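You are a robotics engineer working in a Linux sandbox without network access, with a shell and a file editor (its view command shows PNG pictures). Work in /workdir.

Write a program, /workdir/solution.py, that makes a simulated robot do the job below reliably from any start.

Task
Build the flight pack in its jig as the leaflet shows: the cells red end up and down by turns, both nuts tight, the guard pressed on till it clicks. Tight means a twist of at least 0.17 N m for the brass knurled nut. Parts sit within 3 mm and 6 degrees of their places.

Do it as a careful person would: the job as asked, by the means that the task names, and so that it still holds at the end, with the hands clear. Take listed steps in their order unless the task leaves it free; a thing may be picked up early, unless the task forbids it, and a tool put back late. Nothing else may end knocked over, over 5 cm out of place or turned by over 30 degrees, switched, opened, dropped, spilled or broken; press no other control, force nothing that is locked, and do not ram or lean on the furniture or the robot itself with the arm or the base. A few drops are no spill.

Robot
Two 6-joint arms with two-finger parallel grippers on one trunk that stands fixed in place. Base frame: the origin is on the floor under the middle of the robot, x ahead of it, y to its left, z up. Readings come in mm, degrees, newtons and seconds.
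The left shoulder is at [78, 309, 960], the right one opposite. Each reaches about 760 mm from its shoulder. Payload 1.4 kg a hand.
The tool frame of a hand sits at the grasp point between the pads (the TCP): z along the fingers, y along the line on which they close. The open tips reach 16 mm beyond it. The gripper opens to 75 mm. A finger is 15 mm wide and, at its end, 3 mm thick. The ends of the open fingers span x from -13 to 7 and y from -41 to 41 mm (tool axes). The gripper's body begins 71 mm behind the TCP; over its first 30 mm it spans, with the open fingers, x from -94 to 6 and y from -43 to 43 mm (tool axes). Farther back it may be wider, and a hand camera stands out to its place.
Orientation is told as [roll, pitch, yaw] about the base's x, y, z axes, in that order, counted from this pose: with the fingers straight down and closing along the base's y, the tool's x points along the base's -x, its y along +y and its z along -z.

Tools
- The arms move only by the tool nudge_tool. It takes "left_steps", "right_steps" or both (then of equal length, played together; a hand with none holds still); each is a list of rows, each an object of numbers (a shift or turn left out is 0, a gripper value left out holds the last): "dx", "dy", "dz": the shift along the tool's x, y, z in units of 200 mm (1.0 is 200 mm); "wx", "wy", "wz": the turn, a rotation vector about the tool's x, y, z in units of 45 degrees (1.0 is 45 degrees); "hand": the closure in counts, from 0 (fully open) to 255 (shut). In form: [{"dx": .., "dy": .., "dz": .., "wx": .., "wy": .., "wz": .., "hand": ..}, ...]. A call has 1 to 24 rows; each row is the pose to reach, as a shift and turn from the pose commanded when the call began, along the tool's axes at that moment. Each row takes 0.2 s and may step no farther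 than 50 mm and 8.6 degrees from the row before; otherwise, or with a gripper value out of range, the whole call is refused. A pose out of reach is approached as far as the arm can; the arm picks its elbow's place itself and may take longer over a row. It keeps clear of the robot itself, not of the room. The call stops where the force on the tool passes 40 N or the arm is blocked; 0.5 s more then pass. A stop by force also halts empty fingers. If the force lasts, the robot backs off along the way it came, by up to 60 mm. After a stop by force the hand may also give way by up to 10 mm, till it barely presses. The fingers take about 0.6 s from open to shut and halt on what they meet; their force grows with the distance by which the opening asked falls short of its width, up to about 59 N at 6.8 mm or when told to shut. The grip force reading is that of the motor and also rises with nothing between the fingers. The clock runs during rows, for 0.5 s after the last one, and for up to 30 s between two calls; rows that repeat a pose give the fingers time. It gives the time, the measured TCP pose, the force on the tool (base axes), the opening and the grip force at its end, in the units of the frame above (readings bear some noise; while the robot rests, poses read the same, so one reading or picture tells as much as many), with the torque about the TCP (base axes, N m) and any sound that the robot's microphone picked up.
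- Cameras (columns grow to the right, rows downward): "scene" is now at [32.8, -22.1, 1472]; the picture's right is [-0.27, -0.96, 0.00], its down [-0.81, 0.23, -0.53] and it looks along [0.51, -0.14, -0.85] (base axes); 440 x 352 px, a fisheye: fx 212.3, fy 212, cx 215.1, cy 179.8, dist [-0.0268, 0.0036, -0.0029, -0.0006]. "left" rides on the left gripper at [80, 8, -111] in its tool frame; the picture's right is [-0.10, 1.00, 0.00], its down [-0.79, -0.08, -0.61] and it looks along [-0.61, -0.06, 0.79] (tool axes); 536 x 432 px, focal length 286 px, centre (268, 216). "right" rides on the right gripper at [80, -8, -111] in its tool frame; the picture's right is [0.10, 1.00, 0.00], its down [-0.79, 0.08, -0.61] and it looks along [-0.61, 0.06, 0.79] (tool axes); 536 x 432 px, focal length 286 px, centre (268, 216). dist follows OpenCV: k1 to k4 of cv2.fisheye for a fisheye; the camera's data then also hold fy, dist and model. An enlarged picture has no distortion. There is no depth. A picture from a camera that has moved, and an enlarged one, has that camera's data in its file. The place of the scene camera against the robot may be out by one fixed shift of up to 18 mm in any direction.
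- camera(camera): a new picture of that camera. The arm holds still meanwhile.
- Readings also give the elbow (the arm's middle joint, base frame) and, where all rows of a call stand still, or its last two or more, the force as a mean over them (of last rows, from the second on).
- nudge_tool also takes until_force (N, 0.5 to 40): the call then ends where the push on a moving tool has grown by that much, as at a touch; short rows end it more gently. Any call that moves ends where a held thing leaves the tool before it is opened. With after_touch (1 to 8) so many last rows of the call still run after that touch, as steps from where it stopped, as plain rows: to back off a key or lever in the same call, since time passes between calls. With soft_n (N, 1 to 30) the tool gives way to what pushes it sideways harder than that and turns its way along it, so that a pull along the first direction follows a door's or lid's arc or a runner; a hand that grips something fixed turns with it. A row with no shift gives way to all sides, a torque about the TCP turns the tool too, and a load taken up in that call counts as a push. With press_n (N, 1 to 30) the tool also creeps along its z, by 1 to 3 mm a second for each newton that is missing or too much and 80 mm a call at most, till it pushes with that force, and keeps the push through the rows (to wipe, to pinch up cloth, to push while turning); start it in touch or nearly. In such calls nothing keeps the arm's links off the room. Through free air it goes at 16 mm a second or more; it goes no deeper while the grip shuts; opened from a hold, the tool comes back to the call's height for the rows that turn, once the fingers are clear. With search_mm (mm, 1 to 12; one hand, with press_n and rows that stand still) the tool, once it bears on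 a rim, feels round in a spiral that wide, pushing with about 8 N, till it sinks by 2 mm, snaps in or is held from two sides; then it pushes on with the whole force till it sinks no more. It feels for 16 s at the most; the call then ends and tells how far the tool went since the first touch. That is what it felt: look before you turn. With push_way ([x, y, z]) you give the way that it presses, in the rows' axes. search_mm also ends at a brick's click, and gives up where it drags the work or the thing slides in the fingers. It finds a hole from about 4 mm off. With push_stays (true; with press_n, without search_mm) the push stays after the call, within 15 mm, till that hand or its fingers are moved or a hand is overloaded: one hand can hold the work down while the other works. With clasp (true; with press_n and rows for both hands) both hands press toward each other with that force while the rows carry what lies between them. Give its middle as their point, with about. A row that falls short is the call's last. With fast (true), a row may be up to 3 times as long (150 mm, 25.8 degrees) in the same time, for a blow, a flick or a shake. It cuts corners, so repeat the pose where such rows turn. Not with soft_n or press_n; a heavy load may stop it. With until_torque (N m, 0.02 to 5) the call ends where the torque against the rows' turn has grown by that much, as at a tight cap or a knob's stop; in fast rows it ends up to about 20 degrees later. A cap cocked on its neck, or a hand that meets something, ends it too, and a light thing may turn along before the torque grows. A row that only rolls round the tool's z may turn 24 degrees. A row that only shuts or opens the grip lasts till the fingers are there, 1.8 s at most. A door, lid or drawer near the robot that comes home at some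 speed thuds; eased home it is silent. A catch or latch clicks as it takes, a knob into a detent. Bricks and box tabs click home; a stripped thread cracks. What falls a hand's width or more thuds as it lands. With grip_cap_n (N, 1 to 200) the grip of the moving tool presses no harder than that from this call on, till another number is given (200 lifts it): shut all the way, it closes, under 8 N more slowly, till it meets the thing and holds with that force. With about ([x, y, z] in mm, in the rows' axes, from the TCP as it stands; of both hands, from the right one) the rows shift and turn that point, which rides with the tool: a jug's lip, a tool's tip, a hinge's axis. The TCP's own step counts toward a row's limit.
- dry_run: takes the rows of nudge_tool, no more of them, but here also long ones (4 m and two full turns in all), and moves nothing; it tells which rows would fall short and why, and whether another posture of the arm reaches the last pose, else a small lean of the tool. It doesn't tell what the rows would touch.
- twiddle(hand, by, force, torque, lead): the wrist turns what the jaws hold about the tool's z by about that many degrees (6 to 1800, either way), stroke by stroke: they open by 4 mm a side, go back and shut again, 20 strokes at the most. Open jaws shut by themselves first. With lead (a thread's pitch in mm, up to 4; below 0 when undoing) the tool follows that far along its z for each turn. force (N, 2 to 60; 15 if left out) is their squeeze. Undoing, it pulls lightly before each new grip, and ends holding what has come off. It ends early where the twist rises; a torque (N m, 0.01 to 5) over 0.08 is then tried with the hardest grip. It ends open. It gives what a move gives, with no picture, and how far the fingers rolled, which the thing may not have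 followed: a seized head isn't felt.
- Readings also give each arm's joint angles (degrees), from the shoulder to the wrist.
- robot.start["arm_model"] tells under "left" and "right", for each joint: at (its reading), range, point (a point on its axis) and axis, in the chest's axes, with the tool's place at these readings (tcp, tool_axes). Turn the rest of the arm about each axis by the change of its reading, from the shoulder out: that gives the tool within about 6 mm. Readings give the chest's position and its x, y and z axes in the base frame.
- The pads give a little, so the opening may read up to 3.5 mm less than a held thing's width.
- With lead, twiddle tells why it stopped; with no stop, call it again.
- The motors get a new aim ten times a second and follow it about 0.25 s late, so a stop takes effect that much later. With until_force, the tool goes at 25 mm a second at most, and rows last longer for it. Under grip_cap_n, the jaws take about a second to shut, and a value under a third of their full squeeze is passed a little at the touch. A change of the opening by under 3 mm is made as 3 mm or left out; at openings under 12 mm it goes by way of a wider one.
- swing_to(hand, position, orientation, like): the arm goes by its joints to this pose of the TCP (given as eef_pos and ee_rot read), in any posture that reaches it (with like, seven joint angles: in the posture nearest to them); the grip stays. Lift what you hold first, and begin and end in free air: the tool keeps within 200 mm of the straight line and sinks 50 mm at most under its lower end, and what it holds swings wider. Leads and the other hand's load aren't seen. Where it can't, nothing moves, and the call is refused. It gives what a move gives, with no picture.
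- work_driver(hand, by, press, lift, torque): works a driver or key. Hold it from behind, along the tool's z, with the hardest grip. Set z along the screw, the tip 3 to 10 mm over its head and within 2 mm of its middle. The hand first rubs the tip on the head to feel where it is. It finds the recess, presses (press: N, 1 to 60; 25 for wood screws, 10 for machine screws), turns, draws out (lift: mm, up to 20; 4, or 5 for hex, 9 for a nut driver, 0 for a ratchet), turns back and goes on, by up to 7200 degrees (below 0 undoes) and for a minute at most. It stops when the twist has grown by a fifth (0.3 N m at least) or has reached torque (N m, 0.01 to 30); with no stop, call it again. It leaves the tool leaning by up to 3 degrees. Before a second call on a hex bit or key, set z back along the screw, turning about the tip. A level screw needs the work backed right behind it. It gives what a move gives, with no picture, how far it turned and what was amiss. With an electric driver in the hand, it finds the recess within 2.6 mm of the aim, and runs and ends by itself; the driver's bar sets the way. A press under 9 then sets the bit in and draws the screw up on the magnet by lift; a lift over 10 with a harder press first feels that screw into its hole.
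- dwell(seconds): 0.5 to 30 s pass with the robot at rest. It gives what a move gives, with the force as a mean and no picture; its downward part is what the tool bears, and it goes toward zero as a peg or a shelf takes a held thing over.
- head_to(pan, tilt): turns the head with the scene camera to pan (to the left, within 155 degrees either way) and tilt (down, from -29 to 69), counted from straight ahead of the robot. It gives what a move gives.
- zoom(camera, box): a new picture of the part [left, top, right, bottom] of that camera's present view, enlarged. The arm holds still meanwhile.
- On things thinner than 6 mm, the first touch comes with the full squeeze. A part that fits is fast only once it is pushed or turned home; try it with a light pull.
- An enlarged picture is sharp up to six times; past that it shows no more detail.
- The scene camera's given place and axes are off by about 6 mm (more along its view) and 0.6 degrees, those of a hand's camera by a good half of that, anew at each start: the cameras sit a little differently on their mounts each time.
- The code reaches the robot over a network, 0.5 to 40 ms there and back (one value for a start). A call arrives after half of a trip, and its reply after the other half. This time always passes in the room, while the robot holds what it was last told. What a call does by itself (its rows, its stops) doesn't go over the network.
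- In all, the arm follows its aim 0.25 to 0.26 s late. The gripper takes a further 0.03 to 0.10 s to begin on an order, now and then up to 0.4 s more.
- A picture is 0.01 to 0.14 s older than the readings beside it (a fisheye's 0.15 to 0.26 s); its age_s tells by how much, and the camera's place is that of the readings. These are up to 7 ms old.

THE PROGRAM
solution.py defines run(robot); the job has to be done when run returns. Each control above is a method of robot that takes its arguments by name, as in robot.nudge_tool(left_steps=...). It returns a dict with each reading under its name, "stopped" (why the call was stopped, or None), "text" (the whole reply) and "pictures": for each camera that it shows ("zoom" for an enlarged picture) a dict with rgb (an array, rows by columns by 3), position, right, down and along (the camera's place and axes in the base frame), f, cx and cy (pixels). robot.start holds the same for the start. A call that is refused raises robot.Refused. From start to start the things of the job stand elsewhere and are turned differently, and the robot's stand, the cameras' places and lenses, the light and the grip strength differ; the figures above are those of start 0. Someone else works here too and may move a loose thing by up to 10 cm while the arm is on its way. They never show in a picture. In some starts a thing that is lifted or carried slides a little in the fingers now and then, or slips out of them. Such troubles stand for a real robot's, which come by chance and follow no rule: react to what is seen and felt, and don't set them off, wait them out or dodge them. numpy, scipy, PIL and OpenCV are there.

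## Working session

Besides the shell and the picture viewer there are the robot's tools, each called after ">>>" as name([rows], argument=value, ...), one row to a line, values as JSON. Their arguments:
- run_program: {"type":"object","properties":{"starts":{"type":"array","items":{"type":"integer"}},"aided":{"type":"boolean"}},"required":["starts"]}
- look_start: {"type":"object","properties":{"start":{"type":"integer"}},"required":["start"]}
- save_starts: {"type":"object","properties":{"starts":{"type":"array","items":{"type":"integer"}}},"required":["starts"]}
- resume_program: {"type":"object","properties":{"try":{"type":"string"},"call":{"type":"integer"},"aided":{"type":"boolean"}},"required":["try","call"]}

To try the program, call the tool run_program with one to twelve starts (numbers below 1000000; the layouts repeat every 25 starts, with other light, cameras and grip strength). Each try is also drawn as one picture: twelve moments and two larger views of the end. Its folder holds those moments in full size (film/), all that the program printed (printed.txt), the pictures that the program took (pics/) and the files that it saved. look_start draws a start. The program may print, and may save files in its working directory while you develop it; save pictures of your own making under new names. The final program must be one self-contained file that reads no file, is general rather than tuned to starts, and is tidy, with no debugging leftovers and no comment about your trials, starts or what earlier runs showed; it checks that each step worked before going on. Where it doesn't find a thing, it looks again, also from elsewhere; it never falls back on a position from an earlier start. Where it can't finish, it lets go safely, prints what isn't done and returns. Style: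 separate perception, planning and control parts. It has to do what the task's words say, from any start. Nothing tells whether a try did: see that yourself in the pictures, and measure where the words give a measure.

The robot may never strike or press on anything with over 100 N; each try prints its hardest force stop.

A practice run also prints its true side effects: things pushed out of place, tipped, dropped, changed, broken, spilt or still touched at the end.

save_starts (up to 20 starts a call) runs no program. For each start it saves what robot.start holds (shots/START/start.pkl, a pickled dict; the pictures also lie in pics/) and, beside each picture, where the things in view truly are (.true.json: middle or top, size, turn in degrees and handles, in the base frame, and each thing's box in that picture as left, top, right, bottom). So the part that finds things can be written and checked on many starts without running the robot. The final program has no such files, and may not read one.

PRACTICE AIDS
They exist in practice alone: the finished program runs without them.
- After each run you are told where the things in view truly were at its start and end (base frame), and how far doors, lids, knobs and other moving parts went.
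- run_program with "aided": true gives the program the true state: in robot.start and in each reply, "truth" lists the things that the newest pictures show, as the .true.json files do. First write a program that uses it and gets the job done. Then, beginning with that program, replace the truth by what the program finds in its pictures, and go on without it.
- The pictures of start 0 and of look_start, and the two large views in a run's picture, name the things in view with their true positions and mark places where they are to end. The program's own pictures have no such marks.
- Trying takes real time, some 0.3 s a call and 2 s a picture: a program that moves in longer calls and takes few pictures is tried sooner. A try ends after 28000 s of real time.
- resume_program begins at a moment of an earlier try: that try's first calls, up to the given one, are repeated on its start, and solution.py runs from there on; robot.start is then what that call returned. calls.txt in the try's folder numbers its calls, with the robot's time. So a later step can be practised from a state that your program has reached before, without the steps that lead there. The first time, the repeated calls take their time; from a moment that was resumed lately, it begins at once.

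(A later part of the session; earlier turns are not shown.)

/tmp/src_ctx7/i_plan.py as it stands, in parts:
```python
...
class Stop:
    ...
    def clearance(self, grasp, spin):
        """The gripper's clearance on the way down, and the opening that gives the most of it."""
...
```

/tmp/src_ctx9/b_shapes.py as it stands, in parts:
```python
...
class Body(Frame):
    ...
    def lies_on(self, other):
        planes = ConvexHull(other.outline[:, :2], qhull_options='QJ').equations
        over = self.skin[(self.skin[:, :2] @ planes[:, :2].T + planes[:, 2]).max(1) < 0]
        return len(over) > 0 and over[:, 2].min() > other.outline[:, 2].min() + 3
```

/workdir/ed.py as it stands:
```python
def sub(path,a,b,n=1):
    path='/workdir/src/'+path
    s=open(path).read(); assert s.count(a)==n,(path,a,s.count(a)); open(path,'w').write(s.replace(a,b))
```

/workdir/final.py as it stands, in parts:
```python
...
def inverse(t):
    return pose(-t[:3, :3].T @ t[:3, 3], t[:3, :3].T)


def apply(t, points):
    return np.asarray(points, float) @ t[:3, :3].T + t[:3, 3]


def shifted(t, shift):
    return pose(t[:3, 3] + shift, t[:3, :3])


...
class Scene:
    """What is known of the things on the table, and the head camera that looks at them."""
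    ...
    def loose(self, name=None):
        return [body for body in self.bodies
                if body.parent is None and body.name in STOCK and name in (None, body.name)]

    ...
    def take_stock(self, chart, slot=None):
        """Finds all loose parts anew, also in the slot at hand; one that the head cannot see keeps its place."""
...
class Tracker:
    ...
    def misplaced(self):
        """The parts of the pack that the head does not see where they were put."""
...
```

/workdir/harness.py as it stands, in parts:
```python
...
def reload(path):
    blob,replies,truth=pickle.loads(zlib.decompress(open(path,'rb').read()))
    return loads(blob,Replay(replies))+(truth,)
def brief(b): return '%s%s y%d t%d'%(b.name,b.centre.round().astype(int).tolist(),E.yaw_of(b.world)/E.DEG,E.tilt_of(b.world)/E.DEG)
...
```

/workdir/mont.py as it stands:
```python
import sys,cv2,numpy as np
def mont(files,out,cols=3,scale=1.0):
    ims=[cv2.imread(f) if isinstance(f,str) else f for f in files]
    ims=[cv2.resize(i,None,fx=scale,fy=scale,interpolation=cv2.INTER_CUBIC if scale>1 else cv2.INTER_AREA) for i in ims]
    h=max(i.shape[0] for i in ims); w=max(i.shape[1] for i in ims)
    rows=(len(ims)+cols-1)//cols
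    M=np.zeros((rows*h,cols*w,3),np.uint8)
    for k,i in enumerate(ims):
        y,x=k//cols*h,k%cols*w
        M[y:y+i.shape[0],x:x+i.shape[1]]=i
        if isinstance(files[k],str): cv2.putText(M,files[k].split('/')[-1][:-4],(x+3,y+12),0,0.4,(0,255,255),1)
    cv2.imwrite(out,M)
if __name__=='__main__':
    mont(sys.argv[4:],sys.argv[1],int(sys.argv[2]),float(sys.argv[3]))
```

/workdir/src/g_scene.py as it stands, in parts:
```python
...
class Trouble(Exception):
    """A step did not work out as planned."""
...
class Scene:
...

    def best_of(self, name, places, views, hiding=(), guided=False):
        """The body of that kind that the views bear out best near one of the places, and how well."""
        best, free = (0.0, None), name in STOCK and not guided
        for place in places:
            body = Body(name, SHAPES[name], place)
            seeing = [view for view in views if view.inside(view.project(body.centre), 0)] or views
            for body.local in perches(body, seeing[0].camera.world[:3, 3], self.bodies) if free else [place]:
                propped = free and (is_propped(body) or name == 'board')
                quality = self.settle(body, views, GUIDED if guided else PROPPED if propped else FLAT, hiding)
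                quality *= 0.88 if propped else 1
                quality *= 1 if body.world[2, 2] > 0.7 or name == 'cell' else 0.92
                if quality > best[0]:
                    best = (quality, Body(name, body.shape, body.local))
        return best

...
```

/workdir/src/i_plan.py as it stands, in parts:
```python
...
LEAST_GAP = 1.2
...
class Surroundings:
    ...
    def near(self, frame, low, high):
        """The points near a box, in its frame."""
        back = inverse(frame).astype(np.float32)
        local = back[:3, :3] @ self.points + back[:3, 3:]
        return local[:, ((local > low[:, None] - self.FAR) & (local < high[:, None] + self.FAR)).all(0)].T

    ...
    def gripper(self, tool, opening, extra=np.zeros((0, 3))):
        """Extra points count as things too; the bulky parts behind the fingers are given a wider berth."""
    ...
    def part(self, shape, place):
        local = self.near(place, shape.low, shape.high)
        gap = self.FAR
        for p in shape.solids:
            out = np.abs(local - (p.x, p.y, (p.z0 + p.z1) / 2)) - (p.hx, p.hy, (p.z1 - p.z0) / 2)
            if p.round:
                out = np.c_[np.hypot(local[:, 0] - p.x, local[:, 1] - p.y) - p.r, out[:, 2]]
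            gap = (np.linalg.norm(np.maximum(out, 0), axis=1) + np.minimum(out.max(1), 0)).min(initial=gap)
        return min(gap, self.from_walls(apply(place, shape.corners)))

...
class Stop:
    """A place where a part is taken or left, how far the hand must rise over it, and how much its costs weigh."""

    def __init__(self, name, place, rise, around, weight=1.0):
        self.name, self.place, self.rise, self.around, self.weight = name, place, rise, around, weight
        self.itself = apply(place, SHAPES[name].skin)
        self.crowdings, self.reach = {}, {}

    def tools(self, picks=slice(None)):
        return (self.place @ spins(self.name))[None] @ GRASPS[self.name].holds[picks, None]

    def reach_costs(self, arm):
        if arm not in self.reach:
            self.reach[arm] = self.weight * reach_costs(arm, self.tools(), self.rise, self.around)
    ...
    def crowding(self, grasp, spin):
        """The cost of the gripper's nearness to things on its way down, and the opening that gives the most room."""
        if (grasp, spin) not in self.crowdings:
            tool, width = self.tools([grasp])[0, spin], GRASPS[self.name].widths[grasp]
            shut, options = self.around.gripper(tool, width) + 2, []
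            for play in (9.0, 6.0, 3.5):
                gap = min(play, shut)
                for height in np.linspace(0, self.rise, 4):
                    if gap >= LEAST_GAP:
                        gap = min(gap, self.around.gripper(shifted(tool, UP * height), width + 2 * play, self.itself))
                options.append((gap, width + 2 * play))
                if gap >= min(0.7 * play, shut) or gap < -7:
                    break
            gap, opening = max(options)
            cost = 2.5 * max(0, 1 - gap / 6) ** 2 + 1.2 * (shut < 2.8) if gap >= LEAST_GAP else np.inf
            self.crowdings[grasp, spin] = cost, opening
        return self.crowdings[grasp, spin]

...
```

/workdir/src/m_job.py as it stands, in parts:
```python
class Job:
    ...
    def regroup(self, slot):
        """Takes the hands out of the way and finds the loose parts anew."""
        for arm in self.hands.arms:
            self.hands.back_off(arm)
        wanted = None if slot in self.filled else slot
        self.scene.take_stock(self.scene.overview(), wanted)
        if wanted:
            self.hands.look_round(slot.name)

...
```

```bash
cd /workdir; cat src/e_fit.py src/f_find.py
```

```text
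# ======================================================================================
# Perception
# ======================================================================================

TABLE_Z = 740.0
DARK = 14.0
PALETTE = np.array(list(COLOURS.values()), np.float32)
TO_TONE = np.array([[0.3, 0.5, 0.2], [1, -1, 0], [-0.5, -0.5, 1]], np.float32)
BRIGHTNESS = np.array([True, False, False])


def tone(rgb):
    """Logarithmic brightness and two colour ratios."""
    return np.log(np.maximum(rgb, 0) + DARK) @ TO_TONE.T


def likeness(seen, expected):
    """How well tones match, from 0 to 1; shade changes brightness and weakens colour."""
    colour = expected[..., 1:]
    strength = np.linalg.norm(colour, axis=-1)
    way = colour / np.maximum(strength, 1e-3)[..., None]
    miss = seen[..., 1:] - colour
    along = (miss * way).sum(-1)
    across = (miss * miss).sum(-1) - along * along
    cost = (((seen[..., 0] - expected[..., 0]) / 0.55) ** 2 + (along / (0.13 + 0.28 * strength)) ** 2
            + across / (0.11 + 0.09 * strength) ** 2)
    return 1 / (1 + cost / 3) ** 2


def step_likeness(before, after, first, second):
    """How well a step between two tones matches the step from the first to the second, from 0 to 1."""
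    step, wanted = after - before, second - first
    size = np.linalg.norm(step, axis=-1) + 1e-6
    cosine = (step * wanted).sum(-1) / (size * (np.linalg.norm(wanted, axis=-1) + 1e-6))
    a, b = likeness(before, first), likeness(after, second)
    match = np.sqrt(np.maximum(a, b) * (0.1 + 0.9 * np.minimum(a, b)))
    return match * np.clip(0.45 + 0.55 * cosine, 0.05, 1) * size / (size + 0.15)


def edge_scores(before, after, tones):
    """How much a step between two tones looks like the expected edge; one of the right hues may lie in shade."""
    first, second = tones[..., 0, :], tones[..., 1, :]
    hue = (second - first)[..., 1:]
    right_hue = np.clip(1.5 * ((after - before)[..., 1:] * hue).sum(-1), 0, (hue * hue).sum(-1))
    right_hue /= np.maximum((hue * hue).sum(-1), 0.09)
    shaded = [np.where(BRIGHTNESS, np.minimum(wanted, seen), wanted)
              for wanted, seen in ((first, before), (second, after))]
    return np.maximum(step_likeness(before, after, first, second),
                      0.6 * right_hue * step_likeness(before, after, *shaded))


def table_colour(rgb):
    """The commonest bright, nearly neutral colour of a picture."""
    pixels = rgb[::4, ::4].reshape(-1, 3).astype(np.float32)
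    t = tone(pixels)
    keep = (t[:, 0] > np.percentile(t[:, 0], 60)) & (np.abs(t[:, 1]) < 0.3) & (np.abs(t[:, 2]) < 0.3)
    return np.median(pixels[keep], axis=0) if keep.sum() > 50 else np.full(3, 170.0, np.float32)


def camera_pose(picture):
    return pose(picture['position'], orthonormal(np.array([picture[k] for k in ('right', 'down', 'along')]).T))


class View:
    """A white-balanced picture and the frame of its camera."""

    def __init__(self, picture, camera):
        self.camera, self.f = camera, picture['f']
        self.centre = np.array([picture['cx'], picture['cy']]) - 0.5
        self.size = np.array(picture['rgb'].shape[1::-1])
        self.raw = picture['rgb']
        self.balance(table_colour(self.raw))

    def balance(self, white):
        self.rgb = self.raw.astype(np.float32) * (200 / np.asarray(white, np.float32))

    def project(self, points):
        local = apply(inverse(self.camera.world), points)
        return self.centre + self.f * local[..., :2] / np.maximum(local[..., 2:], 1.0)

    def rays(self, pixels):
        flat = (pixels - self.centre) / self.f
        return unit(np.concatenate([flat, np.ones_like(flat[..., :1])], -1) @ self.camera.world[:3, :3].T)

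    def at_height(self, pixels, z):
        eye, rays = self.camera.world[:3, 3], self.rays(np.asarray(pixels, float))
        return eye + rays * (z - eye[2]) / rays[..., 2:]

    def inside(self, pixels, border):
        return ((pixels > border) & (pixels < self.size - 1 - border)).all(-1)

    def sample(self, pixels, image=None):
        return cv2.remap(self.rgb if image is None else image, pixels.astype(np.float32), None, cv2.INTER_LINEAR,
                         borderMode=cv2.BORDER_REPLICATE)


def cast(bodies, eye, rays):
    """The first surface along each ray: distance, material, face, flatness and body number."""
    depth = np.where(rays[:, 2] < -0.01, (TABLE_Z - eye[2]) / np.minimum(rays[:, 2], -0.01), 1e4)
    material, face = np.zeros(len(rays), int), np.zeros(len(rays), int)
    level, owner = np.ones(len(rays), bool), np.full(len(rays), -1)
    for number, body in enumerate(bodies):
        back = inverse(body.world)
        origin, dirs = apply(back, eye), rays @ back[:3, :3].T + 1e-9
        near, far = slab(origin, 1 / dirs, body.shape.low, body.shape.high)
        near, far = near.max(1), far.min(1)
        k = np.flatnonzero((near < far) & (near < depth) & (far > 0))
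        if len(k):
            t, m, f, flat = body.shape.cast(origin, dirs[k])
            won = t < depth[k]
            k = k[won]
            depth[k], material[k], face[k], level[k] = t[won], m[won], f[won] + 1000 * (number + 1), flat[won]
            owner[k] = number
    return depth, material, face, level, owner


class Edges:
    """The visible edge points of some bodies in one view, with the colours expected on both sides."""

    def __init__(self, view, targets, bodies):
        self.view, self.targets = view, targets
        eye = view.camera.world[:3, 3]
        points, tangents, owner, index = [], [], [], []
        for number, body in enumerate(targets):
            p, t, counts = body.shape.edges(apply(inverse(body.world), eye))
            points.append(apply(body.world, p[counts]))
            tangents.append(t[counts] @ body.world[:3, :3].T)
            owner.append(np.full(counts.sum(), number))
            index.append(np.flatnonzero(counts))
        self.points, tangents = np.vstack(points), np.vstack(tangents)
        self.owner, self.index = np.concatenate(owner), np.concatenate(index)
        self.pixels = view.project(self.points)
        along = view.project(self.points + tangents * 0.1) - self.pixels
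        self.normals = unit(along)[:, ::-1] * (1, -1)
        self.length = np.linalg.norm(along, axis=1) * 10
        self.keep(view.inside(self.pixels, 4))
        distance = np.linalg.norm(self.points - eye, axis=1)
        self.keep(cast(bodies, eye, unit(self.points - eye))[0] > distance - 0.5)
        offsets = np.array([-2.6, -0.7, 0.7, 2.6])
        beside = self.pixels[:, None] + self.normals[:, None] * offsets[:, None]
        _, material, face, level, _ = (a.reshape(-1, 4) for a in cast(bodies, eye, view.rays(beside).reshape(-1, 3)))
        self.material, self.level = material[:, [0, 3]], level[:, [0, 3]]
        self.tones = tone(PALETTE[self.material, 1 - self.level])
        contrast = np.linalg.norm(self.tones[:, 1] - self.tones[:, 0], axis=1)
        kind = material * 2 + level
        clean = (kind[:, 0] == kind[:, 1]) & (kind[:, 2] == kind[:, 3])
        crease = self.material[:, 0] == self.material[:, 1]
        self.weight = np.where(clean, 1, 0.15) * np.where(crease, 0.5, 1) * np.clip(self.length, 0.2, 1)
        by_robot = (self.material == MATERIALS.index('robot')).any(1)
        of_robot = np.array([isinstance(body.shape, Hull) for body in targets])[self.owner]
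        self.keep((contrast > 0.12) & (face[:, 1] != face[:, 2]) & (of_robot | ~by_robot))

    def keep(self, mask):
        for name, value in list(vars(self).items()):
            if isinstance(value, np.ndarray):
                setattr(self, name, value[mask])

    def __len__(self):
        return len(self.points)

    def scores(self, before, after, rows=slice(None)):
        """How well the steps seen for some points suit their edges; level brass may mirror a lamp."""
        tones, shiny = self.tones[rows], ((self.material == MATERIALS.index('brass')) & self.level)[rows]
        score, k = edge_scores(before, after, tones[:, None]), shiny.any(1)
        glaring = np.where(shiny[k, :, None], tone(np.array(BRASS_GLARE)), tones[k])
        score[k] = np.maximum(score[k], 0.8 * edge_scores(before[k], after[k], glaring[:, None]))
        return score

    def search(self, reach):
        """Edge candidates along each normal: their offsets in pixels and their scores."""
        steps = np.arange(-reach - 4, reach + 4.01, 0.5)
        line = self.pixels[:, None] + self.normals[:, None] * steps[:, None]
        sideways = (self.normals[:, ::-1] * (1, -1))[:, None]
        rgb = sum(self.view.sample(line + sideways * k) for k in (-1.2, 0, 1.2)) / 3
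        tones = tone(rgb)
        n = len(steps)
        before = (tones[:, 2:n - 14] + tones[:, 4:n - 12]) / 2
        after = (tones[:, 12:n - 4] + tones[:, 14:n - 2]) / 2
        slope = 2 * (rgb[:, 8:n - 6] - rgb[:, 6:n - 8]) + 2 * (rgb[:, 9:n - 5] - rgb[:, 5:n - 9]) \
            + (rgb[:, 10:n - 4] - rgb[:, 4:n - 10])
        slope = np.linalg.norm(slope, axis=-1)
        left, middle, right = slope[:, :-2], slope[:, 1:-1], slope[:, 2:]
        peak = (middle >= left) & (middle > right) & (middle > 18)
        score = np.where(peak, self.scores(before, after), 0)
        offset = steps[8:n - 8] + 0.25 * (right - left) / np.maximum(2 * middle - left - right, 1e-6)
        best = np.argsort(-score, axis=1)[:, :4]
        self.score = np.take_along_axis(score, best, 1)
        self.offset = np.where(self.score > 0, np.take_along_axis(offset, best, 1), 1e3)

    def pull(self):
        """Pixels that each point moves along its normal for each mm of shift in the world."""
        camera = self.view.camera.world
        local = apply(inverse(camera), self.points)
        slant = (self.normals * local[:, :2]).sum(1) / local[:, 2]
        return (np.c_[self.normals, -slant] * self.view.f / local[:, 2:]) @ camera[:3, :3].T

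    def jacobian(self, frames):
        pull = self.pull()
        out = np.zeros((len(self), 6 * len(frames)))
        for k, frame in enumerate(frames):
            sign = np.array([float(frame in body.chain()) for body in self.targets])[self.owner]
            sign -= frame in self.view.camera.chain()
            world = frame.world
            moment = np.cross(self.points - world[:3, 3], pull)
            out[:, 6 * k:6 * k + 6] = sign[:, None] * np.c_[pull @ world[:3, :3], moment @ world[:3, :3]]
        return out

    def choose(self, predicted, width):
        """The likeliest candidate of each point: its offset and the trust in it."""
        fit = self.score / (1 + ((self.offset - predicted[:, None]) / width) ** 2) ** 2
        best = fit.argmax(1)[:, None]
        return np.take_along_axis(self.offset, best, 1)[:, 0], np.take_along_axis(fit, best, 1)[:, 0]

    def best_shift(self, reach):
        """The shift of all points in the picture, up to so many pixels, that suits the edges best."""
        stride = max(1.5, reach / 14)
        tones = tone(cv2.GaussianBlur(self.view.rgb, (0, 0), 0.5 * stride))
        k = np.linspace(0, len(self) - 1, min(len(self), 260)).astype(int)
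        grid = np.arange(-reach, reach + 0.1, stride)
        shifts = np.stack(np.meshgrid(grid, grid), -1).reshape(-1, 2)
        spots, gap = self.pixels[k, None] + shifts, self.normals[k, None] * (1 + 0.6 * stride)
        score = self.scores(self.view.sample(spots - gap, tones), self.view.sample(spots + gap, tones), k)
        ways = (np.arctan2(*self.normals[k].T) // (np.pi / 4)).astype(int) % 4
        total = (1 / np.sqrt(np.bincount(ways)[ways])) @ score
        return shifts[np.argmax(total * (1 - 0.1 * (shifts ** 2).sum(1) / reach ** 2))]


class Fit:
    """Moves the free frames, within their spreads, till the bodies' edges lie on those in the views."""

    NOISE = 1.0

    def __init__(self, views, targets, bodies, free):
        self.views, self.targets, self.bodies = views, targets, bodies
        self.frames = list(free)
        self.prior = [frame.local if frame.home is None else frame.home for frame in self.frames]
        self.stiffness = np.diag(1 / np.concatenate([free[frame] for frame in self.frames]) ** 2)
        self.information = self.stiffness
        self.edges = []

    def move(self, step):
        for k, frame in enumerate(self.frames):
            frame.local = nudged(frame.local, step[6 * k:6 * k + 6])

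    def solve(self, jacobian, offset, weight):
        strain = np.concatenate([twist_between(p, f.local) for p, f in zip(self.prior, self.frames)])
        weighted = jacobian.T * (weight / self.NOISE ** 2)
        self.information = weighted @ jacobian + self.stiffness
        return np.linalg.solve(self.information, weighted @ offset - self.stiffness @ strain)

    def coarse(self, reach_mm, targets=None, views=None):
        """Brings the targets near their place in each view by a plain search in the picture."""
        rows, offsets = [], []
        for view in views or self.views:
            edges = Edges(view, targets or self.targets, self.bodies)
            if len(edges) > 12:
                scale = np.median(np.linalg.norm(edges.pull(), axis=1))
                rows.append(edges.jacobian(self.frames))
                offsets.append(edges.normals @ edges.best_shift(min(reach_mm * scale, 120)))
        if rows:
            offset = np.concatenate(offsets)
            self.move(self.solve(np.vstack(rows), offset, np.full(len(offset), 2 / len(offset))))
        return self

    def refine(self, *reaches):
        """One round of edge search for each reach in pixels."""
        for reach in reaches:
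            self.edges = [e for e in (Edges(view, self.targets, self.bodies) for view in self.views) if len(e)]
            if not self.edges:
                break
            for edges in self.edges:
                edges.search(reach)
            blocks = [edges.jacobian(self.frames) for edges in self.edges]
            jacobian, weight = np.vstack(blocks), np.concatenate([e.weight for e in self.edges])
            step = np.zeros(jacobian.shape[1])
            for width in np.geomspace(reach, max(0.9, reach / 6), 7):
                chosen = [e.choose(block @ step, width) for e, block in zip(self.edges, blocks)]
                offset, trust = (np.concatenate(c) for c in zip(*chosen))
                step = self.solve(jacobian, offset, weight * trust / max(1, width / 2) ** 2)
            for edges, block in zip(self.edges, blocks):
                edges.found, edges.trust = edges.choose(block @ step, 1.5)
                edges.miss = edges.found - block @ step
            self.move(step)
        return self

    def support(self, body, views=None):
        """The share of a body's visible edge that was found where the fit has it, and its point count."""
        found = total = 0.0
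        for edges in self.edges:
            if views is None or edges.view in views:
                mine = edges.owner == self.targets.index(body)
                found += edges.weight[mine] @ (edges.trust[mine] > 0.16)
                total += edges.weight[mine].sum()
        return found / max(total, 1e-6), total

    def covariance(self, frame):
        k = 6 * self.frames.index(frame)
        return np.linalg.inv(self.information)[k:k + 6, k:k + 6]


SORTED_MATERIALS = ('table', 'black', 'grey', 'wood', 'red', 'orange', 'green', 'yellow', 'blue', 'teal', 'brass')
LOOKALIKES = dict(brass=('wood', 'gold', 'copper', 'yellow', 'orange'), red=('orange',), blue=('grey',),
                  green=('teal',), teal=('green',), black=('grey',))


def image_grid(view, stride):
    columns, rows = (np.arange(0, size, stride) + (stride - 1) / 2 for size in view.size // stride * stride)
    return np.stack(np.meshgrid(columns, rows), -1)


class Map:
    """Where each material shows in some views, as seen from above; what known bodies explain is left out."""

    CELL = 2.0

    def __init__(self, views):
        self.views = views
        self.xy = np.stack(np.meshgrid(np.arange(280, 790, self.CELL), np.arange(-620, 620, self.CELL),
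                                       indexing='ij'), -1)
        palette = tone(np.array([COLOURS[name][0] for name in SORTED_MATERIALS], np.float32))
        self.chances, self.layers = [], {}
        for view in views:
            chance = likeness(tone(view.sample(image_grid(view, 2)))[:, :, None], palette) ** 2
            self.chances.append(chance / (chance.sum(-1, keepdims=True) + 0.003))

    def explain(self, bodies):
        self.layers = {}
        for view, chance in zip(self.views, self.chances):
            rays = view.rays(image_grid(view, 2)).reshape(-1, 3)
            _, material, _, _, owner = cast(bodies, view.camera.world[:3, 3], rays)
            material = np.where(owner >= 0, material, -1).reshape(chance.shape[:2])
            for k, name in enumerate(SORTED_MATERIALS):
                explained = np.isin(material, [MATERIALS.index(m) for m in (name, 'robot', *LOOKALIKES.get(name, ()))])
                chance[..., k] *= cv2.dilate(explained.astype(np.uint8), np.ones((3, 3))) == 0

    def brightness(self, points):
        light = np.full(points.shape[:2], np.nan)
        for view in self.views:
            pixels = view.project(points)
            light = np.where(view.inside(pixels, 0), tone(view.sample(pixels))[..., 0], light)
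        return light

    def front_edge(self, start):
        """The x at which the table's bright top ends, from a start on it toward the robot."""
        x, y = np.arange(-60, -300, -3.0), np.arange(-300, 301, 6.0)
        light = self.brightness(start + np.array(box_points(x, y, [0])).reshape(len(x), -1, 3))
        light = np.percentile(np.nan_to_num(light), 80, axis=1)
        return start[0] + x[np.argmax(np.r_[light[:-1] < np.median(light[:20]) - 0.2, True])]

    def dark_line(self, start, way, across, length, turns, slides):
        """The nearest marked dark line on the table from a start; it runs square to the way, give or take the turns."""
        along, lines = np.arange(-length / 2, length / 2, 6.0), []
        for turn, slide in itertools.product(turns, slides):
            axes = rot(UP * (way + turn))
            points = start + np.array(box_points(across, along + slide, [0])) @ axes.T
            light = self.brightness(points.reshape(len(across), -1, 3))
            dip = np.nan_to_num(np.clip(np.minimum(light[:-8], light[8:]) - light[4:-4], -0.05, 0.15)).mean(1)
            lines += [(d, a, pose(start + axes @ (a, slide, 0), axes)) for d, a in zip(dip, across[4:-4])]
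        strongest = max(line[0] for line in lines)
        nearest = min(a for d, a, _ in lines if d >= 0.6 * strongest)
        return max((line for line in lines if line[1] <= nearest + 8), key=lambda line: line[0])[2]

    def layer(self, name, height):
        if (name, height) not in self.layers:
            points = np.dstack([self.xy, np.full(self.xy.shape[:2], TABLE_Z + height)])
            out = np.zeros(self.xy.shape[:2], np.float32)
            for view, chance in zip(self.views, self.chances):
                pixels = view.project(points)
                plane = np.ascontiguousarray(chance[..., SORTED_MATERIALS.index(name)])
                out = np.maximum(out, view.sample((pixels - 0.5) / 2, plane) * view.inside(pixels, 0))
            self.layers[name, height] = out
        return self.layers[name, height]

    def stencils(self, shape, rest):
        """Weights for each material and height of a shape seen from above, with a margin that counts against it."""
        half = int(np.linalg.norm(apply(rest, shape.corners)[:, :2], axis=1).max() / self.CELL) + 5
        line = np.arange(-half, half + 1) * self.CELL
        spots = np.stack(np.meshgrid(line, line, [0.0], indexing='ij'), -1).reshape(-1, 3)
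        eye, back = UP * 5000, inverse(rest)
        depth, material, _, _ = shape.cast(apply(back, eye), unit(spots - eye) @ back[:3, :3].T + 1e-9)
        hit = np.isfinite(depth).reshape(len(line), -1)
        height = np.round((5000 - np.minimum(depth, 5000)) / 5).reshape(hit.shape) * 5
        masks = {}
        for name in SORTED_MATERIALS:
            mine = hit & (material.reshape(hit.shape) == MATERIALS.index(name))
            for z in np.unique(height[mine]):
                if (mine & (height == z)).sum() >= min(10, hit.sum() / 4):
                    masks[name, z] = (mine & (height == z)).astype(np.float32)
        if shape is SHAPES['cell'] and abs(rest[2, 2]) > 0.5:
            for name, z in (('teal', 8), ('teal', 26), ('teal', 44), ('red', 58)):
                masks[name, round(apply(rest, UP * z)[2])] = hit.astype(np.float32)
        total = sum(np.sqrt(mask.sum()) for mask in masks.values())
        out = {key: mask / np.sqrt(mask.sum()) / total for key, mask in masks.items()}
        main = max(masks, key=lambda key: masks[key].sum())
        margin = (cv2.dilate(masks[main], np.ones((7, 7))) > 0) & (cv2.dilate(masks[main], np.ones((3, 3))) == 0)
        margin &= ~hit | (material.reshape(hit.shape) != MATERIALS.index(main[0]))
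        out[main] = out[main] - 0.6 * margin / max(margin.sum(), 1)
        return out

    def candidates(self, shape, rest, yaws, count):
        """The likeliest places of a shape that rests in that way, with their scores."""
        stencils = self.stencils(shape, rest)
        best, best_yaw = np.full(self.xy.shape[:2], -1.0), np.zeros(self.xy.shape[:2])
        for yaw in yaws:
            score = 0
            for key, stencil in stencils.items():
                middle = (len(stencil) - 1) / 2
                turn = cv2.getRotationMatrix2D((middle, middle), yaw / DEG, 1)
                turned = cv2.warpAffine(stencil.astype(np.float32), turn, stencil.shape)
                score = score + cv2.filter2D(self.layer(*key), -1, turned, borderType=cv2.BORDER_CONSTANT)
            best_yaw[score > best] = yaw
            best = np.maximum(best, score)
        found = []
        for _ in range(count):
            at = np.unravel_index(best.argmax(), best.shape)
            if best[at] < 0.08:
                break
            found.append((best[at], flat_pose(*self.xy[at], TABLE_Z, best_yaw[at]) @ rest))
            best[np.linalg.norm(self.xy - self.xy[at], axis=-1) < 14] = -1
        return found


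def agreement(body, views, bodies):
    """How well the colours inside a body's outline match it, from 0 to 1; each material has a say."""
    match, materials = [], []
    for view in views:
        corners = view.project(body.outline)
        low, high = np.maximum(corners.min(0), 0), np.minimum(corners.max(0), view.size - 1)
        if (high - low).min() > 3:
            stride = max(1.0, np.sqrt(np.prod(high - low) / 5000))
            grid = np.stack(np.meshgrid(*(np.arange(a, b, stride) for a, b in zip(low, high))), -1)
            _, material, _, level, owner = cast(bodies, view.camera.world[:3, 3], view.rays(grid).reshape(-1, 3))
            expected = PALETTE[material, 1 - level]
            mine = owner == bodies.index(body)
            match.append(likeness(tone(view.sample(grid)).reshape(-1, 3), tone(expected))[mine])
            materials.append(material[mine])
    if not sum(map(len, match)):
        return 0.0
    match, materials = np.concatenate(match), np.concatenate(materials)
    return float(np.average(match, weights=np.bincount(materials)[materials] ** -0.5))
```

```bash
cd /workdir; cat eng.py | head -40; cat > /tmp/t9.py <<'E'
import sys; sys.path.insert(0,'/workdir')
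from harness import *
for p in sys.argv[1:]:
    scene,views,slot,truth=reload(p)
    old=E.Scene.best_of
    def bo(s,name,places,views,hiding=(),guided=False):
        r=old(s,name,places,views,hiding,guided)
        if slot and name==slot.name: print('  best_of',guided,len(places),'%.2f'%r[0],r[1] and brief(r[1]))
        return r
    E.Scene.best_of=bo
    try: scene.take_stock(E.Map(views),slot)
    except IndexError: print('ran out')
    E.Scene.best_of=old
    print(p,[brief(b) for b in scene.loose() if not b.lies_on(scene.rack)])
E
python3 /tmp/t9.py runs/044_start43/stock0450.pkl runs/044_start43/stock0571.pkl; cat src/b_shapes.py | sed -n 1,200p
```

```text
import types,glob,sys,numpy as np,cv2
np.set_printoptions(precision=2,suppress=True,linewidth=200)
def load(files=None):
    E=types.ModuleType('E'); sys.modules['E']=E
    for f in sorted(glob.glob('/workdir/src/*.py')):
        if files is None or f.split('/')[-1][0] in files: exec(compile(open(f).read(),f,'exec'),E.__dict__)
    return E
def draw(E,view,targets,bodies,scale=2,edges=None):
    im=cv2.resize(np.ascontiguousarray(view.raw[:,:,::-1]),None,fx=scale,fy=scale,interpolation=cv2.INTER_CUBIC)
    e=E.Edges(view,targets,bodies)
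    if len(e):
        e.search(3); o,t=e.choose(np.zeros(len(e)),1.5)
        for p,tt,w in zip(e.pixels,t,e.weight):
            c=((p+0.5)*scale-0.5)*16
            cv2.circle(im,(int(c[0]),int(c[1])),int(16*(1.2 if w>0.3 else 0.6)),(0,255,0) if tt>0.16 else (255,0,255),-1,cv2.LINE_AA,4)
    return im
  best_of True 1 0.55 cell[575, -4, 782] y-89 t179
  best_of True 1 0.26 cell[575, -4, 792] y-89 t179
  best_of True 1 0.13 cell[575, -4, 802] y-89 t179
runs/044_start43/stock0450.pkl ['board[665, -291, 759] y-99 t6', 'spacer[504, -280, 745] y86 t0', 'cover[637, -257, 745] y-68 t0', 'cell[575, -4, 782] y-89 t179', 'nut[419, 74, 747] y0 t0', 'nut[463, 190, 747] y0 t0', 'guard[465, 295, 747] y64 t0']
  best_of True 1 0.45 cell[575, -46, 782] y-89 t179
  best_of True 1 0.22 cell[575, -45, 793] y-89 t179
  best_of True 1 0.11 cell[575, -45, 802] y-89 t179
  best_of False 1 0.10 cell[569, -45, 803] y0 t1
  best_of False 1 0.08 cell[434, 275, 773] y0 t0
  best_of False 1 0.02 cell[580, -46, 773] y0 t0
  best_of False 1 0.33 cell[583, -46, 773] y0 t179
  best_of False 1 0.11 cell[600, -48, 749] y83 t90
  best_of False 1 0.11 cell[573, -46, 779] y-94 t89
  best_of False 2 0.47 cell[583, -46, 773] y0 t179
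  best_of False 2 0.21 cell[599, -46, 749] y82 t90
  best_of False 2 0.16 cell[599, -48, 749] y-94 t90
runs/044_start43/stock0571.pkl ['board[665, -291, 759] y-99 t6', 'spacer[504, -280, 745] y86 t0', 'cover[637, -257, 745] y-68 t0', 'cell[583, -46, 773] y0 t179', 'nut[463, 190, 747] y0 t0', 'nut[419, 74, 747] y0 t0', 'guard[465, 295, 747] y63 t0']
class Prism:
    """An upright box (half sizes hx, hy, corner radius r) or cylinder (radius r alone)."""

    def __init__(self, material, z0, z1, x=0.0, y=0.0, hx=None, hy=None, r=0.0, rims='tb', sides=True):
        self.material, self.z0, self.z1, self.x, self.y, self.r = material, z0, z1, x, y, r
        self.round = hx is None
        self.hx, self.hy = (r, r) if self.round else (hx, hy)
        self.rims, self.sides = rims, sides

    def outline(self, step):
        """Points and tangents along the outline, without the rounded corners of a box."""
        if self.round:
            count = max(12, int(round(2 * np.pi * self.r / step / 4)) * 4)
            a = (np.arange(count) + 0.5) * 2 * np.pi / count
            return self.r * np.c_[np.cos(a), np.sin(a)] + (self.x, self.y), np.c_[-np.sin(a), np.cos(a)]
        points, tangents = [], []
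        for axis, half, other in ((0, self.hx, self.hy), (1, self.hy, self.hx)):
            along = stations(self.r - half, half - self.r, step)
            for side in (-other, other):
                p = np.c_[along, np.full(len(along), side)]
                points.append(p if axis == 0 else p[:, ::-1])
                tangents.append(np.tile(np.eye(2)[axis], (len(along), 1)))
        return np.vstack(points) + (self.x, self.y), np.vstack(tangents)

    def skin(self, step):
        """Points spread over the surface."""
        x, y, z = (np.linspace(low, high, int((high - low) / step) + 2)
                   for low, high in ((-self.hx, self.hx), (-self.hy, self.hy), (self.z0, self.z1)))
        if self.round:
            rim, face = self.outline(step)[0], np.array(box_points(x, y))
            face = face[np.hypot(*face.T) < self.r]
        else:
            rim = np.array(box_points(x, y[[0, -1]]) + box_points(x[[0, -1]], y)) + (self.x, self.y)
            face = np.array(box_points(x[1:-1], y[1:-1])).reshape(-1, 2)
        rings = [(rim, height) for height in z] + [(face + (self.x, self.y), height) for height in z[[0, -1]]]
        return np.vstack([np.c_[xy, np.full(len(xy), height)] for xy, height in rings])

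    def uprights(self):
        """Centres of the upright roundings, whose silhouettes depend on the view."""
        if self.round:
            return [(self.x, self.y, 0, 0)]
        return [(self.x + i * (self.hx - self.r), self.y + j * (self.hy - self.r), i, j)
                for i in (-1, 1) for j in (-1, 1)]


def box_points(*spans):
    return list(itertools.product(*spans))


def stations(low, high, step):
    """Evenly spread positions between two ends; short stretches get them closer together."""
    length = high - low
    if length < 0.8:
        return np.zeros(0)
    count = int(round(max(length / (2 * step), min(length / step * 1.4, 8), 1)))
    return low + length * (np.arange(count) + 0.5) / count


def prism_table(prisms):
    return np.array([[p.x, p.y, p.hx, p.hy, p.z0, p.z1, p.round] for p in prisms], float).reshape(-1, 7)


def slab(origin, inverse_dir, low, high):
    a, b = (low - origin) * inverse_dir, (high - origin) * inverse_dir
    return np.minimum(a, b), np.maximum(a, b)


def prism_spans(table, origin, dirs):
    """Where rays enter and leave each prism, and through which face (0 x, 1 y, 2 end)."""
    x, y, hx, hy, z0, z1, is_round = table.T
    dx, dy, dz = dirs.T[:, :, None]
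    x_in, x_out = slab(origin[0], 1 / dx, x - hx, x + hx)
    y_in, y_out = slab(origin[1], 1 / dy, y - hy, y + hy)
    k = is_round > 0
    if k.any():
        ox, oy = origin[0] - x[k], origin[1] - y[k]
        a, b = dx * dx + dy * dy, dx * ox + dy * oy
        disc = b * b - a * (ox * ox + oy * oy - hx[k] ** 2)
        root = np.where(disc > 0, np.sqrt(np.abs(disc)), -1.0)
        x_in[:, k], x_out[:, k] = (-b - root) / a, (-b + root) / a
        y_in[:, k], y_out[:, k] = -np.inf, np.inf
    z_in, z_out = slab(origin[2], 1 / dz, z0, z1)
    t_in = np.maximum(np.maximum(x_in, y_in), z_in)
    t_out = np.minimum(np.minimum(x_out, y_out), z_out)
    return t_in, t_out, 2 * (t_in == z_in) + (t_in == y_in), 2 * (t_out == z_out) + (t_out == y_out)


class Shape:
    """Solid prisms; the holes pierce the first of them, the marks are painted on."""

    def __init__(self, solids, holes=(), marks=(), step=2.5):
        self.solids, self.holes, self.marks = list(solids), list(holes), list(marks)
        drawn = self.solids + self.marks
        self.table, self.hole_table = prism_table(drawn), prism_table(self.holes)
        self.materials = np.array([MATERIALS.index(p.material) for p in drawn])
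        t = self.table
        self.low = np.r_[(t[:, :2] - t[:, 2:4]).min(0), t[:, 4].min()]
        self.high = np.r_[(t[:, :2] + t[:, 2:4]).max(0), t[:, 5].max()]
        self.corners = np.array(box_points(*zip(self.low, self.high)))
        points, tangents, self.upright = [], [], []
        for p in drawn + self.holes:
            xy, tangent = p.outline(step)
            for z in [z for z, rim in ((p.z1, 't'), (p.z0, 'b')) if rim in p.rims]:
                points.append(np.c_[xy, np.full(len(xy), z)])
                tangents.append(np.c_[tangent, np.zeros(len(xy))])
            if p.sides:
                self.upright += [(*u, p.r, z) for u in p.uprights() for z in stations(p.z0, p.z1, step)]
        self.points, self.tangents = np.vstack(points), np.vstack(tangents)
        self.upright = np.array(self.upright).reshape(-1, 6)
        self.skin = np.vstack([p.skin(max(step, 4.0)) for p in self.solids])
        self.centre = (self.low + self.high) / 2

    def edges(self, eye):
        """Points and tangents of the edges for an eye at that place; the last item tells which count."""
        x, y, i, j, r, z = np.tile(self.upright, (2, 1)).T
        side = np.repeat([1, -1], len(self.upright))
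        dx, dy = eye[0] - x, eye[1] - y
        a = np.arctan2(dy, dx) + side * np.arccos(np.clip(r / np.maximum(np.hypot(dx, dy), 1e-6), 0, 1))
        outer = (np.cos(a) * i >= 0) & (np.sin(a) * j >= 0)
        points = np.vstack([self.points, np.c_[x + r * np.cos(a), y + r * np.sin(a), z]])
        tangents = np.vstack([self.tangents, np.tile(UP, (len(x), 1))])
        return points, tangents, np.r_[np.ones(len(self.points), bool), outer]

    def cast(self, origin, dirs):
        """Distance, material, face number and flatness of the first surface along each ray."""
        t_in, t_out, face, _ = prism_spans(self.table, origin, dirs)
        rows = np.arange(len(dirs))
        if self.holes:
            h_in, h_out, _, h_face = prism_spans(self.hole_table, origin, dirs)
            inside = (h_in <= t_in[:, :1] + 0.01) & (t_in[:, :1] < h_out)
            which, through = inside.argmax(1), inside.any(1)
            t_in[:, 0] = np.where(through, h_out[rows, which], t_in[:, 0])
            face[:, 0] = np.where(through, h_face[rows, which] + 4, face[:, 0])
        t_in[(t_in >= t_out - 0.005) | (t_in < 0)] = np.inf
        first = t_in.argmin(1)
        face = face[rows, first]
        return t_in[rows, first], self.materials[first], first * 8 + face, face % 4 >= 2


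class Hull:
    """A convex piece of the gripper; its edges are those of its silhouette."""

    def __init__(self, points, step=1.5):
        self.corners = np.array(points, float)
        hull = ConvexHull(self.corners)
        self.planes = np.unique(hull.equations.round(5), axis=0)
        self.low, self.high = self.corners.min(0), self.corners.max(0)
        rows = []
        for i, j in itertools.combinations(range(len(points)), 2):
            faces = [k for k, face in enumerate(hull.simplices) if i in face and j in face]
            if len(faces) == 2:
                a, b = self.corners[[i, j]]
                rows += [np.r_[a + unit(b - a) * s, unit(b - a), hull.equations[faces].ravel()]
                         for s in stations(0, np.linalg.norm(b - a), step)]
        self.points, self.tangents, self.face_a, self.face_b = np.split(np.array(rows), [3, 6, 10], axis=1)

    def edges(self, eye):
        return self.points, self.tangents, (self.face_a @ np.r_[eye, 1]) * (self.face_b @ np.r_[eye, 1]) < 0

    def cast(self, origin, dirs):
        slope = dirs @ self.planes[:, :3].T
        t = -(self.planes[:, :3] @ origin + self.planes[:, 3]) / np.where(slope == 0, 1e-12, slope)
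        t_in = np.where(slope < 0, t, -np.inf).max(1)
        t_out = np.where(slope >= 0, t, np.inf).min(1)
        zeros = np.zeros(len(dirs), int)
        return np.where((t_in < t_out) & (t_in > 0), t_in, np.inf), zeros + MATERIALS.index('robot'), zeros, zeros > 0


class Body(Frame):
    def __init__(self, name, shape, local, parent=None):
        super().__init__(local, parent)
        self.name, self.shape = name, shape

    @property
    def centre(self):
        return apply(self.world, self.shape.centre)

    @property
    def outline(self):
        return apply(self.world, self.shape.corners)

    @property
    def skin(self):
        return apply(self.world, self.shape.skin)

    def lies_on(self, other):
        planes = ConvexHull(other.outline[:, :2], qhull_options='QJ').equations
        over = self.skin[(self.skin[:, :2] @ planes[:, :2].T + planes[:, 2]).max(1) < 0]
        return len(over) > 0 and over[:, 2].min() > other.outline[:, 2].min() + 3
```

```bash
cd /workdir; cp -r src /tmp/src_ctx10; python3 - <<'E'
from ed import sub
sub('b_shapes.py','''    def cast(self, origin, dirs):
        """Distance, material, face number and flatness of the first surface along each ray."""''','''    def clearance(self, points, most=np.inf):
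        """The least distance of some points from the solids; below zero inside them."""
        for p in self.solids:
            out = np.abs(points - (p.x, p.y, (p.z0 + p.z1) / 2)) - (p.hx, p.hy, (p.z1 - p.z0) / 2)
            if p.round:
                out = np.c_[np.hypot(points[:, 0] - p.x, points[:, 1] - p.y) - p.r, out[:, 2]]
            most = (np.linalg.norm(np.maximum(out, 0), axis=1) + np.minimum(out.max(1), 0)).min(initial=most)
        return most

    def cast(self, origin, dirs):
        """Distance, material, face number and flatness of the first surface along each ray."""''')
sub('i_plan.py','''        local = self.near(place, shape.low, shape.high)
        gap = self.FAR
        for p in shape.solids:
            out = np.abs(local - (p.x, p.y, (p.z0 + p.z1) / 2)) - (p.hx, p.hy, (p.z1 - p.z0) / 2)
            if p.round:
                out = np.c_[np.hypot(local[:, 0] - p.x, local[:, 1] - p.y) - p.r, out[:, 2]]
            gap = (np.linalg.norm(np.maximum(out, 0), axis=1) + np.minimum(out.max(1), 0)).min(initial=gap)
        return min''','''        gap = shape.clearance(self.near(place, shape.low, shape.high), self.FAR)
        return min''')
sub('g_scene.py','''                quality *= 0.88 if propped else 1
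''','''                quality *= 0.88 if propped else 1
                quality *= 0.4 if free and self.runs_into_fixture(body) else 1
''')
sub('g_scene.py','''    def best_of(self, name,''','''    def runs_into_fixture(self, body):
        """Whether a body would share its room with the jig, the rack, the stand or the pack."""
        fixed = [other for other in self.bodies if other.name not in STOCK or other.parent is not None]
        return any(body.shape.clearance(apply(inverse(body.world), other.skin)) < -4 for other in fixed)

    def best_of(self, name,''')
sub('i_plan.py','''            cost = 2.5 * max(0, 1 - gap / 6) ** 2 + 1.2 * (shut < 2.8) if gap >= LEAST_GAP else np.inf
            self.crowdings''','''            cost = 2.5 * max(0, 1 - gap / 6) ** 2 if gap >= LEAST_GAP else np.inf
            for height, charge in self.GRAZES if gap >= LEAST_GAP and shut < 2.8 else []:
                cost += charge * (self.around.gripper(shifted(tool, UP * height), width) < 0.8)
            self.crowdings''')
sub('i_plan.py','''how much its costs weigh."""

''','''how much its costs weigh."""

    GRAZES = [(0, 1.2), (9, 1.0), (14, 4.0)]  # what it costs if the gripping fingers still graze something that high

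''')
sub('m_job.py','''        wanted = None if slot in self.filled else slot
''','''        if self.filled and self.filled[SHELL_SLOT] in self.hands.tracker.misplaced():
            raise Trouble('the shell has left the jig')
        wanted = None if slot in self.filled else slot
''')
E
python3 /tmp/t9.py runs/044_start43/stock0571.pkl; grep -n -B12 -A8 'PRINT nut' runs/044_start40/trace.txt | cut -c1-250; cat t_plan.py
```

```text
  best_of True 1 0.45 cell[575, -46, 782] y-89 t179
  best_of True 1 0.22 cell[575, -45, 793] y-89 t179
  best_of True 1 0.11 cell[575, -45, 802] y-89 t179
  best_of False 1 0.10 cell[569, -45, 803] y0 t1
  best_of False 1 0.08 cell[434, 275, 773] y0 t0
  best_of False 1 0.01 cell[580, -46, 773] y0 t0
  best_of False 1 0.20 cell[564, -45, 802] y0 t172
  best_of False 1 0.11 cell[583, -46, 779] y84 t90
  best_of False 1 0.11 cell[573, -46, 779] y-94 t89
  best_of False 2 0.19 cell[583, -46, 773] y0 t179
  best_of False 2 0.10 cell[584, -46, 779] y85 t89
  best_of False 2 0.10 cell[583, -46, 779] y-94 t90
runs/044_start43/stock0571.pkl ['board[665, -291, 759] y-99 t6', 'spacer[504, -280, 745] y86 t0', 'cover[637, -257, 745] y-68 t0', 'cell[575, -46, 782] y-89 t179', 'nut[463, 190, 747] y0 t0', 'nut[419, 74, 747] y0 t0', 'guard[465, 295, 747] y63 t0']
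383-wind [1000-1005 t1266] 124/124 NoneType h 3.02 back [0.4 0.0 2.2] T[561, -39, 837] y3 t0
384-observe [1007-1010 t1272] nut sup 0.88/153 tool [-0.8 -1.3 -3.4 -0.2 0.5 -0.1] part [0.0 -0.0 0.0 0.0 0.0 0.0] worst 0.58/61 spacer
385-wind [1005-1013 t1281] 124/124 NoneType h 2.78 back [1.2 1.8 7.9] T[561, -39, 836] y-121 t0
386-wind [1013-1019 t1298] 124/124 NoneType h 2.50 back [-1.1 -0.3 2.0] T[561, -39, 836] y123 t0
387-wind [1019-1024 t1312] 123/124 NoneType h 2.22 back [0.4 0.5 1.0] T[562, -39, 836] y-2 t0
388-observe [1026-1029 t1318] nut sup 0.84/170 tool [0.1 -0.4 0.1 0.0 0.0 -0.0] part [0.0 -0.0 -0.1 0.0 0.0 -0.0] worst 0.58/57 spacer
389-wind [1024-1032 t1327] 124/124 NoneType h 1.87 back [0.9 0.4 1.9] T[561, -39, 836] y-127 t0
390-wind [1032-1037 t1342] 124/124 NoneType h 1.60 back [0.4 0.2 1.1] T[561, -39, 835] y110 t0
391-wind [1037-1042 t1356] 124/124 NoneType h 1.32 back [-0.6 -0.5 -3.9] T[562, -39, 835] y-13 t0
392-observe [1045-1048] RAISED Trouble('the nut is not where it should be')
393-wind [1042-1048] RAISED Trouble('the nut is not where it should be')
394-screw [963-1048] RAISED Trouble('the nut is not where it should be')
395:## PRINT nut: the nut is not where it should be
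396-back_off [1048-1048 t1364]
397-back_off [1048-1054 t1380]
398-take_stock [1057-1058 t1380] 16 ['guard[438, 340, 747] y17 t0'] TRUTH [('shell', [561, 35, 792], -90, 0), ('cell', [562, 46, 782], -100, 0), ('cell', [562, 68, 782], -90, 180), ('cell', [562, 3, 782], -91, 0), ('cell', [562, -18, 782], -104, 180)
399-observe [1060-1063 t1392] nut sup 0.83/244 tool [0.7 1.5 1.8 -0.2 -0.4 0.1] part [0.0 -0.0 0.2 0.0 0.0 0.0] worst 0.50/104 spacer
400-observe [1066-1069 t1399] nut sup 0.78/215 tool [1.1 0.1 -0.4 -0.2 0.1 0.0] part [-0.0 0.0 -0.0 0.0 -0.0 0.0] worst 0.56/83 spacer
401-wind [1069-1074 t1416] 134/134 NoneType h 0.93 back [-0.0 0.1 2.0] T[561, -40, 834] y76 t0
402-observe [1076-1079] RAISED Trouble('the nut is not where it should be')
403-wind [1074-1079] RAISED Trouble('the nut is not where it should be')
404-screw [1058-1079] RAISED Trouble('the nut is not where it should be')
405:## PRINT nut: the nut is not where it should be
406-back_off [1079-1079 t1422]
407-back_off [1079-1085 t1439]
408-take_stock [1088-1089 t1439] 16 ['guard[438, 340, 747] y17 t0'] TRUTH [('shell', [561, 35, 792], -90, 0), ('cell', [562, 47, 782], -100, 0), ('cell', [562, 68, 782], -90, 180), ('cell', [562, 3, 782], -91, 0), ('cell', [562, -18, 782], -104, 180)
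409-place_camera [1091-1093 t1450] 0.78/192 [0.2 0.2 -0.1 0.1 -0.1 -0.0]
410-place_hand [1093-1094 t1450] 0.89/531 [2.7 8.9 1.7 0.7 4.0 3.0]
411-place_camera [1098-1100 t1467] 0.99/192 [0.2 0.2 -0.0 0.1 -0.1 0.0]
412-place_hand [1100-1101 t1467] 0.91/519 [8.4 -12.6 -3.2 -5.4 3.4 2.5]
413-observe [1102-1105 t1474] nut sup 0.57/208 tool [-1.2 -0.4 1.5 0.2 -0.6 -0.2] part [-0.0 0.0 -0.1 0.0 0.0 0.0] worst 0.46/94 spacer
import pickle,numpy as np,time,sys
from harness import E,desc
class R: pass
def scene(s):
    r=R(); r.start=pickle.load(open(f'shots/{s}/start.pkl','rb')); arms=[E.Arm(r,h) for h in('left','right')]
    B,walls,leaf,front=pickle.load(open(f'/tmp/scene{s}.pkl','rb'))
    sc=E.Scene(None); sc.bodies=[E.Body(n,E.SHAPES[n],w) for n,w in B]; sc.walls=walls; sc.leaflet=E.Body('leaflet',E.SHAPES['leaflet'],leaf)
    sc.jig,sc.rack=sc.bodies[:2]; sc.front=front
    return sc,arms
def play(sc,arms,slots,verbose=False,each=None):
    P=E.Planner(sc,arms); legs=0
    for slot in slots:
        for leg in range(6):
            t0=time.time()
            try: t=P.next_move(slot)
            except E.Trouble as e: print('   FAIL',e,'%.0fs'%(time.time()-t0),[(b.centre.round(),round(E.yaw_of(b.world)/E.DEG)) for b in sc.loose(slot.name)]); break
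            b=t.part; legs+=1
            if verbose or not t.slot or t.cost>7: print('  ',b.name,b.centre[:2].round(),round(E.yaw_of(b.world)/E.DEG),desc(t),'%.1fs'%(time.time()-t0))
            if each: each(t)
            b.local=t.places()[-1] if isinstance(t,E.Pull) else t.place
            if t.slot: b.attach(sc.base_for(slot)); break
    return legs
if __name__=='__main__':
  for s in map(int,[a for a in sys.argv[1:] if a!='v']):
    t0=time.time(); sc,arms=scene(s); print('start',s,sc.jig.world[:2,3].round()); legs=play(sc,arms,E.SLOTS,'v' in sys.argv)
    out=[]
    for nut in sc.named('nut'):
        if nut.parent is None: continue
        st=E.plan_stroke(arms,nut,E.Surroundings(sc,[nut]))
        out.append((st.arm.side,round(st.span/E.DEG),round(np.degrees(np.arccos(-st.hold[2,2])))))
    print('   legs',legs,'strokes',out,'%.0fs'%(time.time()-t0))
```

```bash
cd /workdir; cat /tmp/t5.py; python3 /tmp/t5.py runs/044_start40/obse1048.pkl; cp /tmp/o.jpg /tmp/o1.jpg; python3 /tmp/t5.py runs/044_start40/obse1079.pkl; python3 mont.py /tmp/m.jpg 1 1 /tmp/o1.jpg /tmp/o.jpg
```

```text
import sys,glob; sys.path.insert(0,'/workdir')
from harness import *
from mont import mont
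T,a,k,truth=reload(sys.argv[1])
arm,part=a[:2]; fits=[]
old=E.Fit.refine
def refine(self,*r):
    out=old(self,*r); print(r,[ (b.name,'%.2f/%d'%self.support(b)) for b in self.targets[:4]], 'hand %.2f/%d'%self.support(part,[v for v in self.views if v.camera is arm.camera]),brief(part),tw(arm.read,arm.tool.world)); fits.append([eng.draw(E,v,self.targets,self.bodies,1) for v in self.views]); return out
E.Fit.refine=refine
print(brief(part),[ (t['centre'],t['yaw'],t['tilt']) for t in truth if t['name']==NM[part.name]])
try: T.observe(*a,**k)
except E.Trouble as e: print(e)
mont(fits[int(sys.argv[2]) if len(sys.argv)>2 else -1],'/tmp/o.jpg',3)
nut[563, -39, 835] y-66 t0 [([562.0, -40.0, 835.0], -144.0, 1)]
(12, 7, 3) [('nut', '0.02/58'), ('jig', '0.75/188'), ('stand', '0.49/112'), ('shell', '0.23/305')] hand 0.02/58 nut[563, -39, 835] y-66 t0 [ -3.3 -19.8 -17.6  -7.4   5.9   1.9]
(5, 3, 2) [('nut', '0.03/125'), ('jig', '0.75/188'), ('stand', '0.50/112'), ('shell', '0.24/304')] hand 0.03/125 nut[563, -39, 835] y-66 t0 [ -3.4 -19.9 -17.6  -7.4   5.9   1.9]
(16, 10, 6) [('nut', '0.15/68')] hand 0.15/68 nut[563, -39, 827] y-66 t0 [ -3.4 -19.9 -17.6  -7.4   5.9   1.9]
(7, 5, 3, 2) [('nut', '0.03/130'), ('jig', '0.76/189'), ('stand', '0.49/112'), ('shell', '0.24/301')] hand 0.03/130 nut[563, -39, 834] y-66 t0 [ -3.4 -19.6 -16.7  -7.3   5.9   1.9]
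the nut is not where it should be
nut[562, -39, 834] y-66 t0 [([562.0, -40.0, 834.0], -60.0, 0)]
(12, 7, 3) [('nut', '0.00/34'), ('jig', '0.87/119'), ('stand', '0.47/115'), ('shell', '0.27/214')] hand 0.00/34 nut[563, -39, 834] y-66 t0 [  4.3 -19.5 -15.5  -8.3   5.1   2.6]
(5, 3, 2) [('nut', '0.03/97'), ('jig', '0.88/120'), ('stand', '0.49/115'), ('shell', '0.29/207')] hand 0.03/97 nut[563, -39, 835] y-66 t0 [  5.3 -19.9 -15.6  -8.2   4.8   2.4]
(16, 10, 6) [('nut', '0.30/64')] hand 0.30/64 nut[563, -39, 827] y-66 t0 [  5.3 -19.9 -15.6  -8.2   4.8   2.4]
(7, 5, 3, 2) [('nut', '0.01/110'), ('jig', '0.87/106'), ('stand', '0.67/116'), ('shell', '0.40/188')] hand 0.01/110 nut[564, -39, 834] y-65 t0 [  5.6 -17.4 -10.9  -7.2   4.4   1.9]
the nut is not where it should be
```

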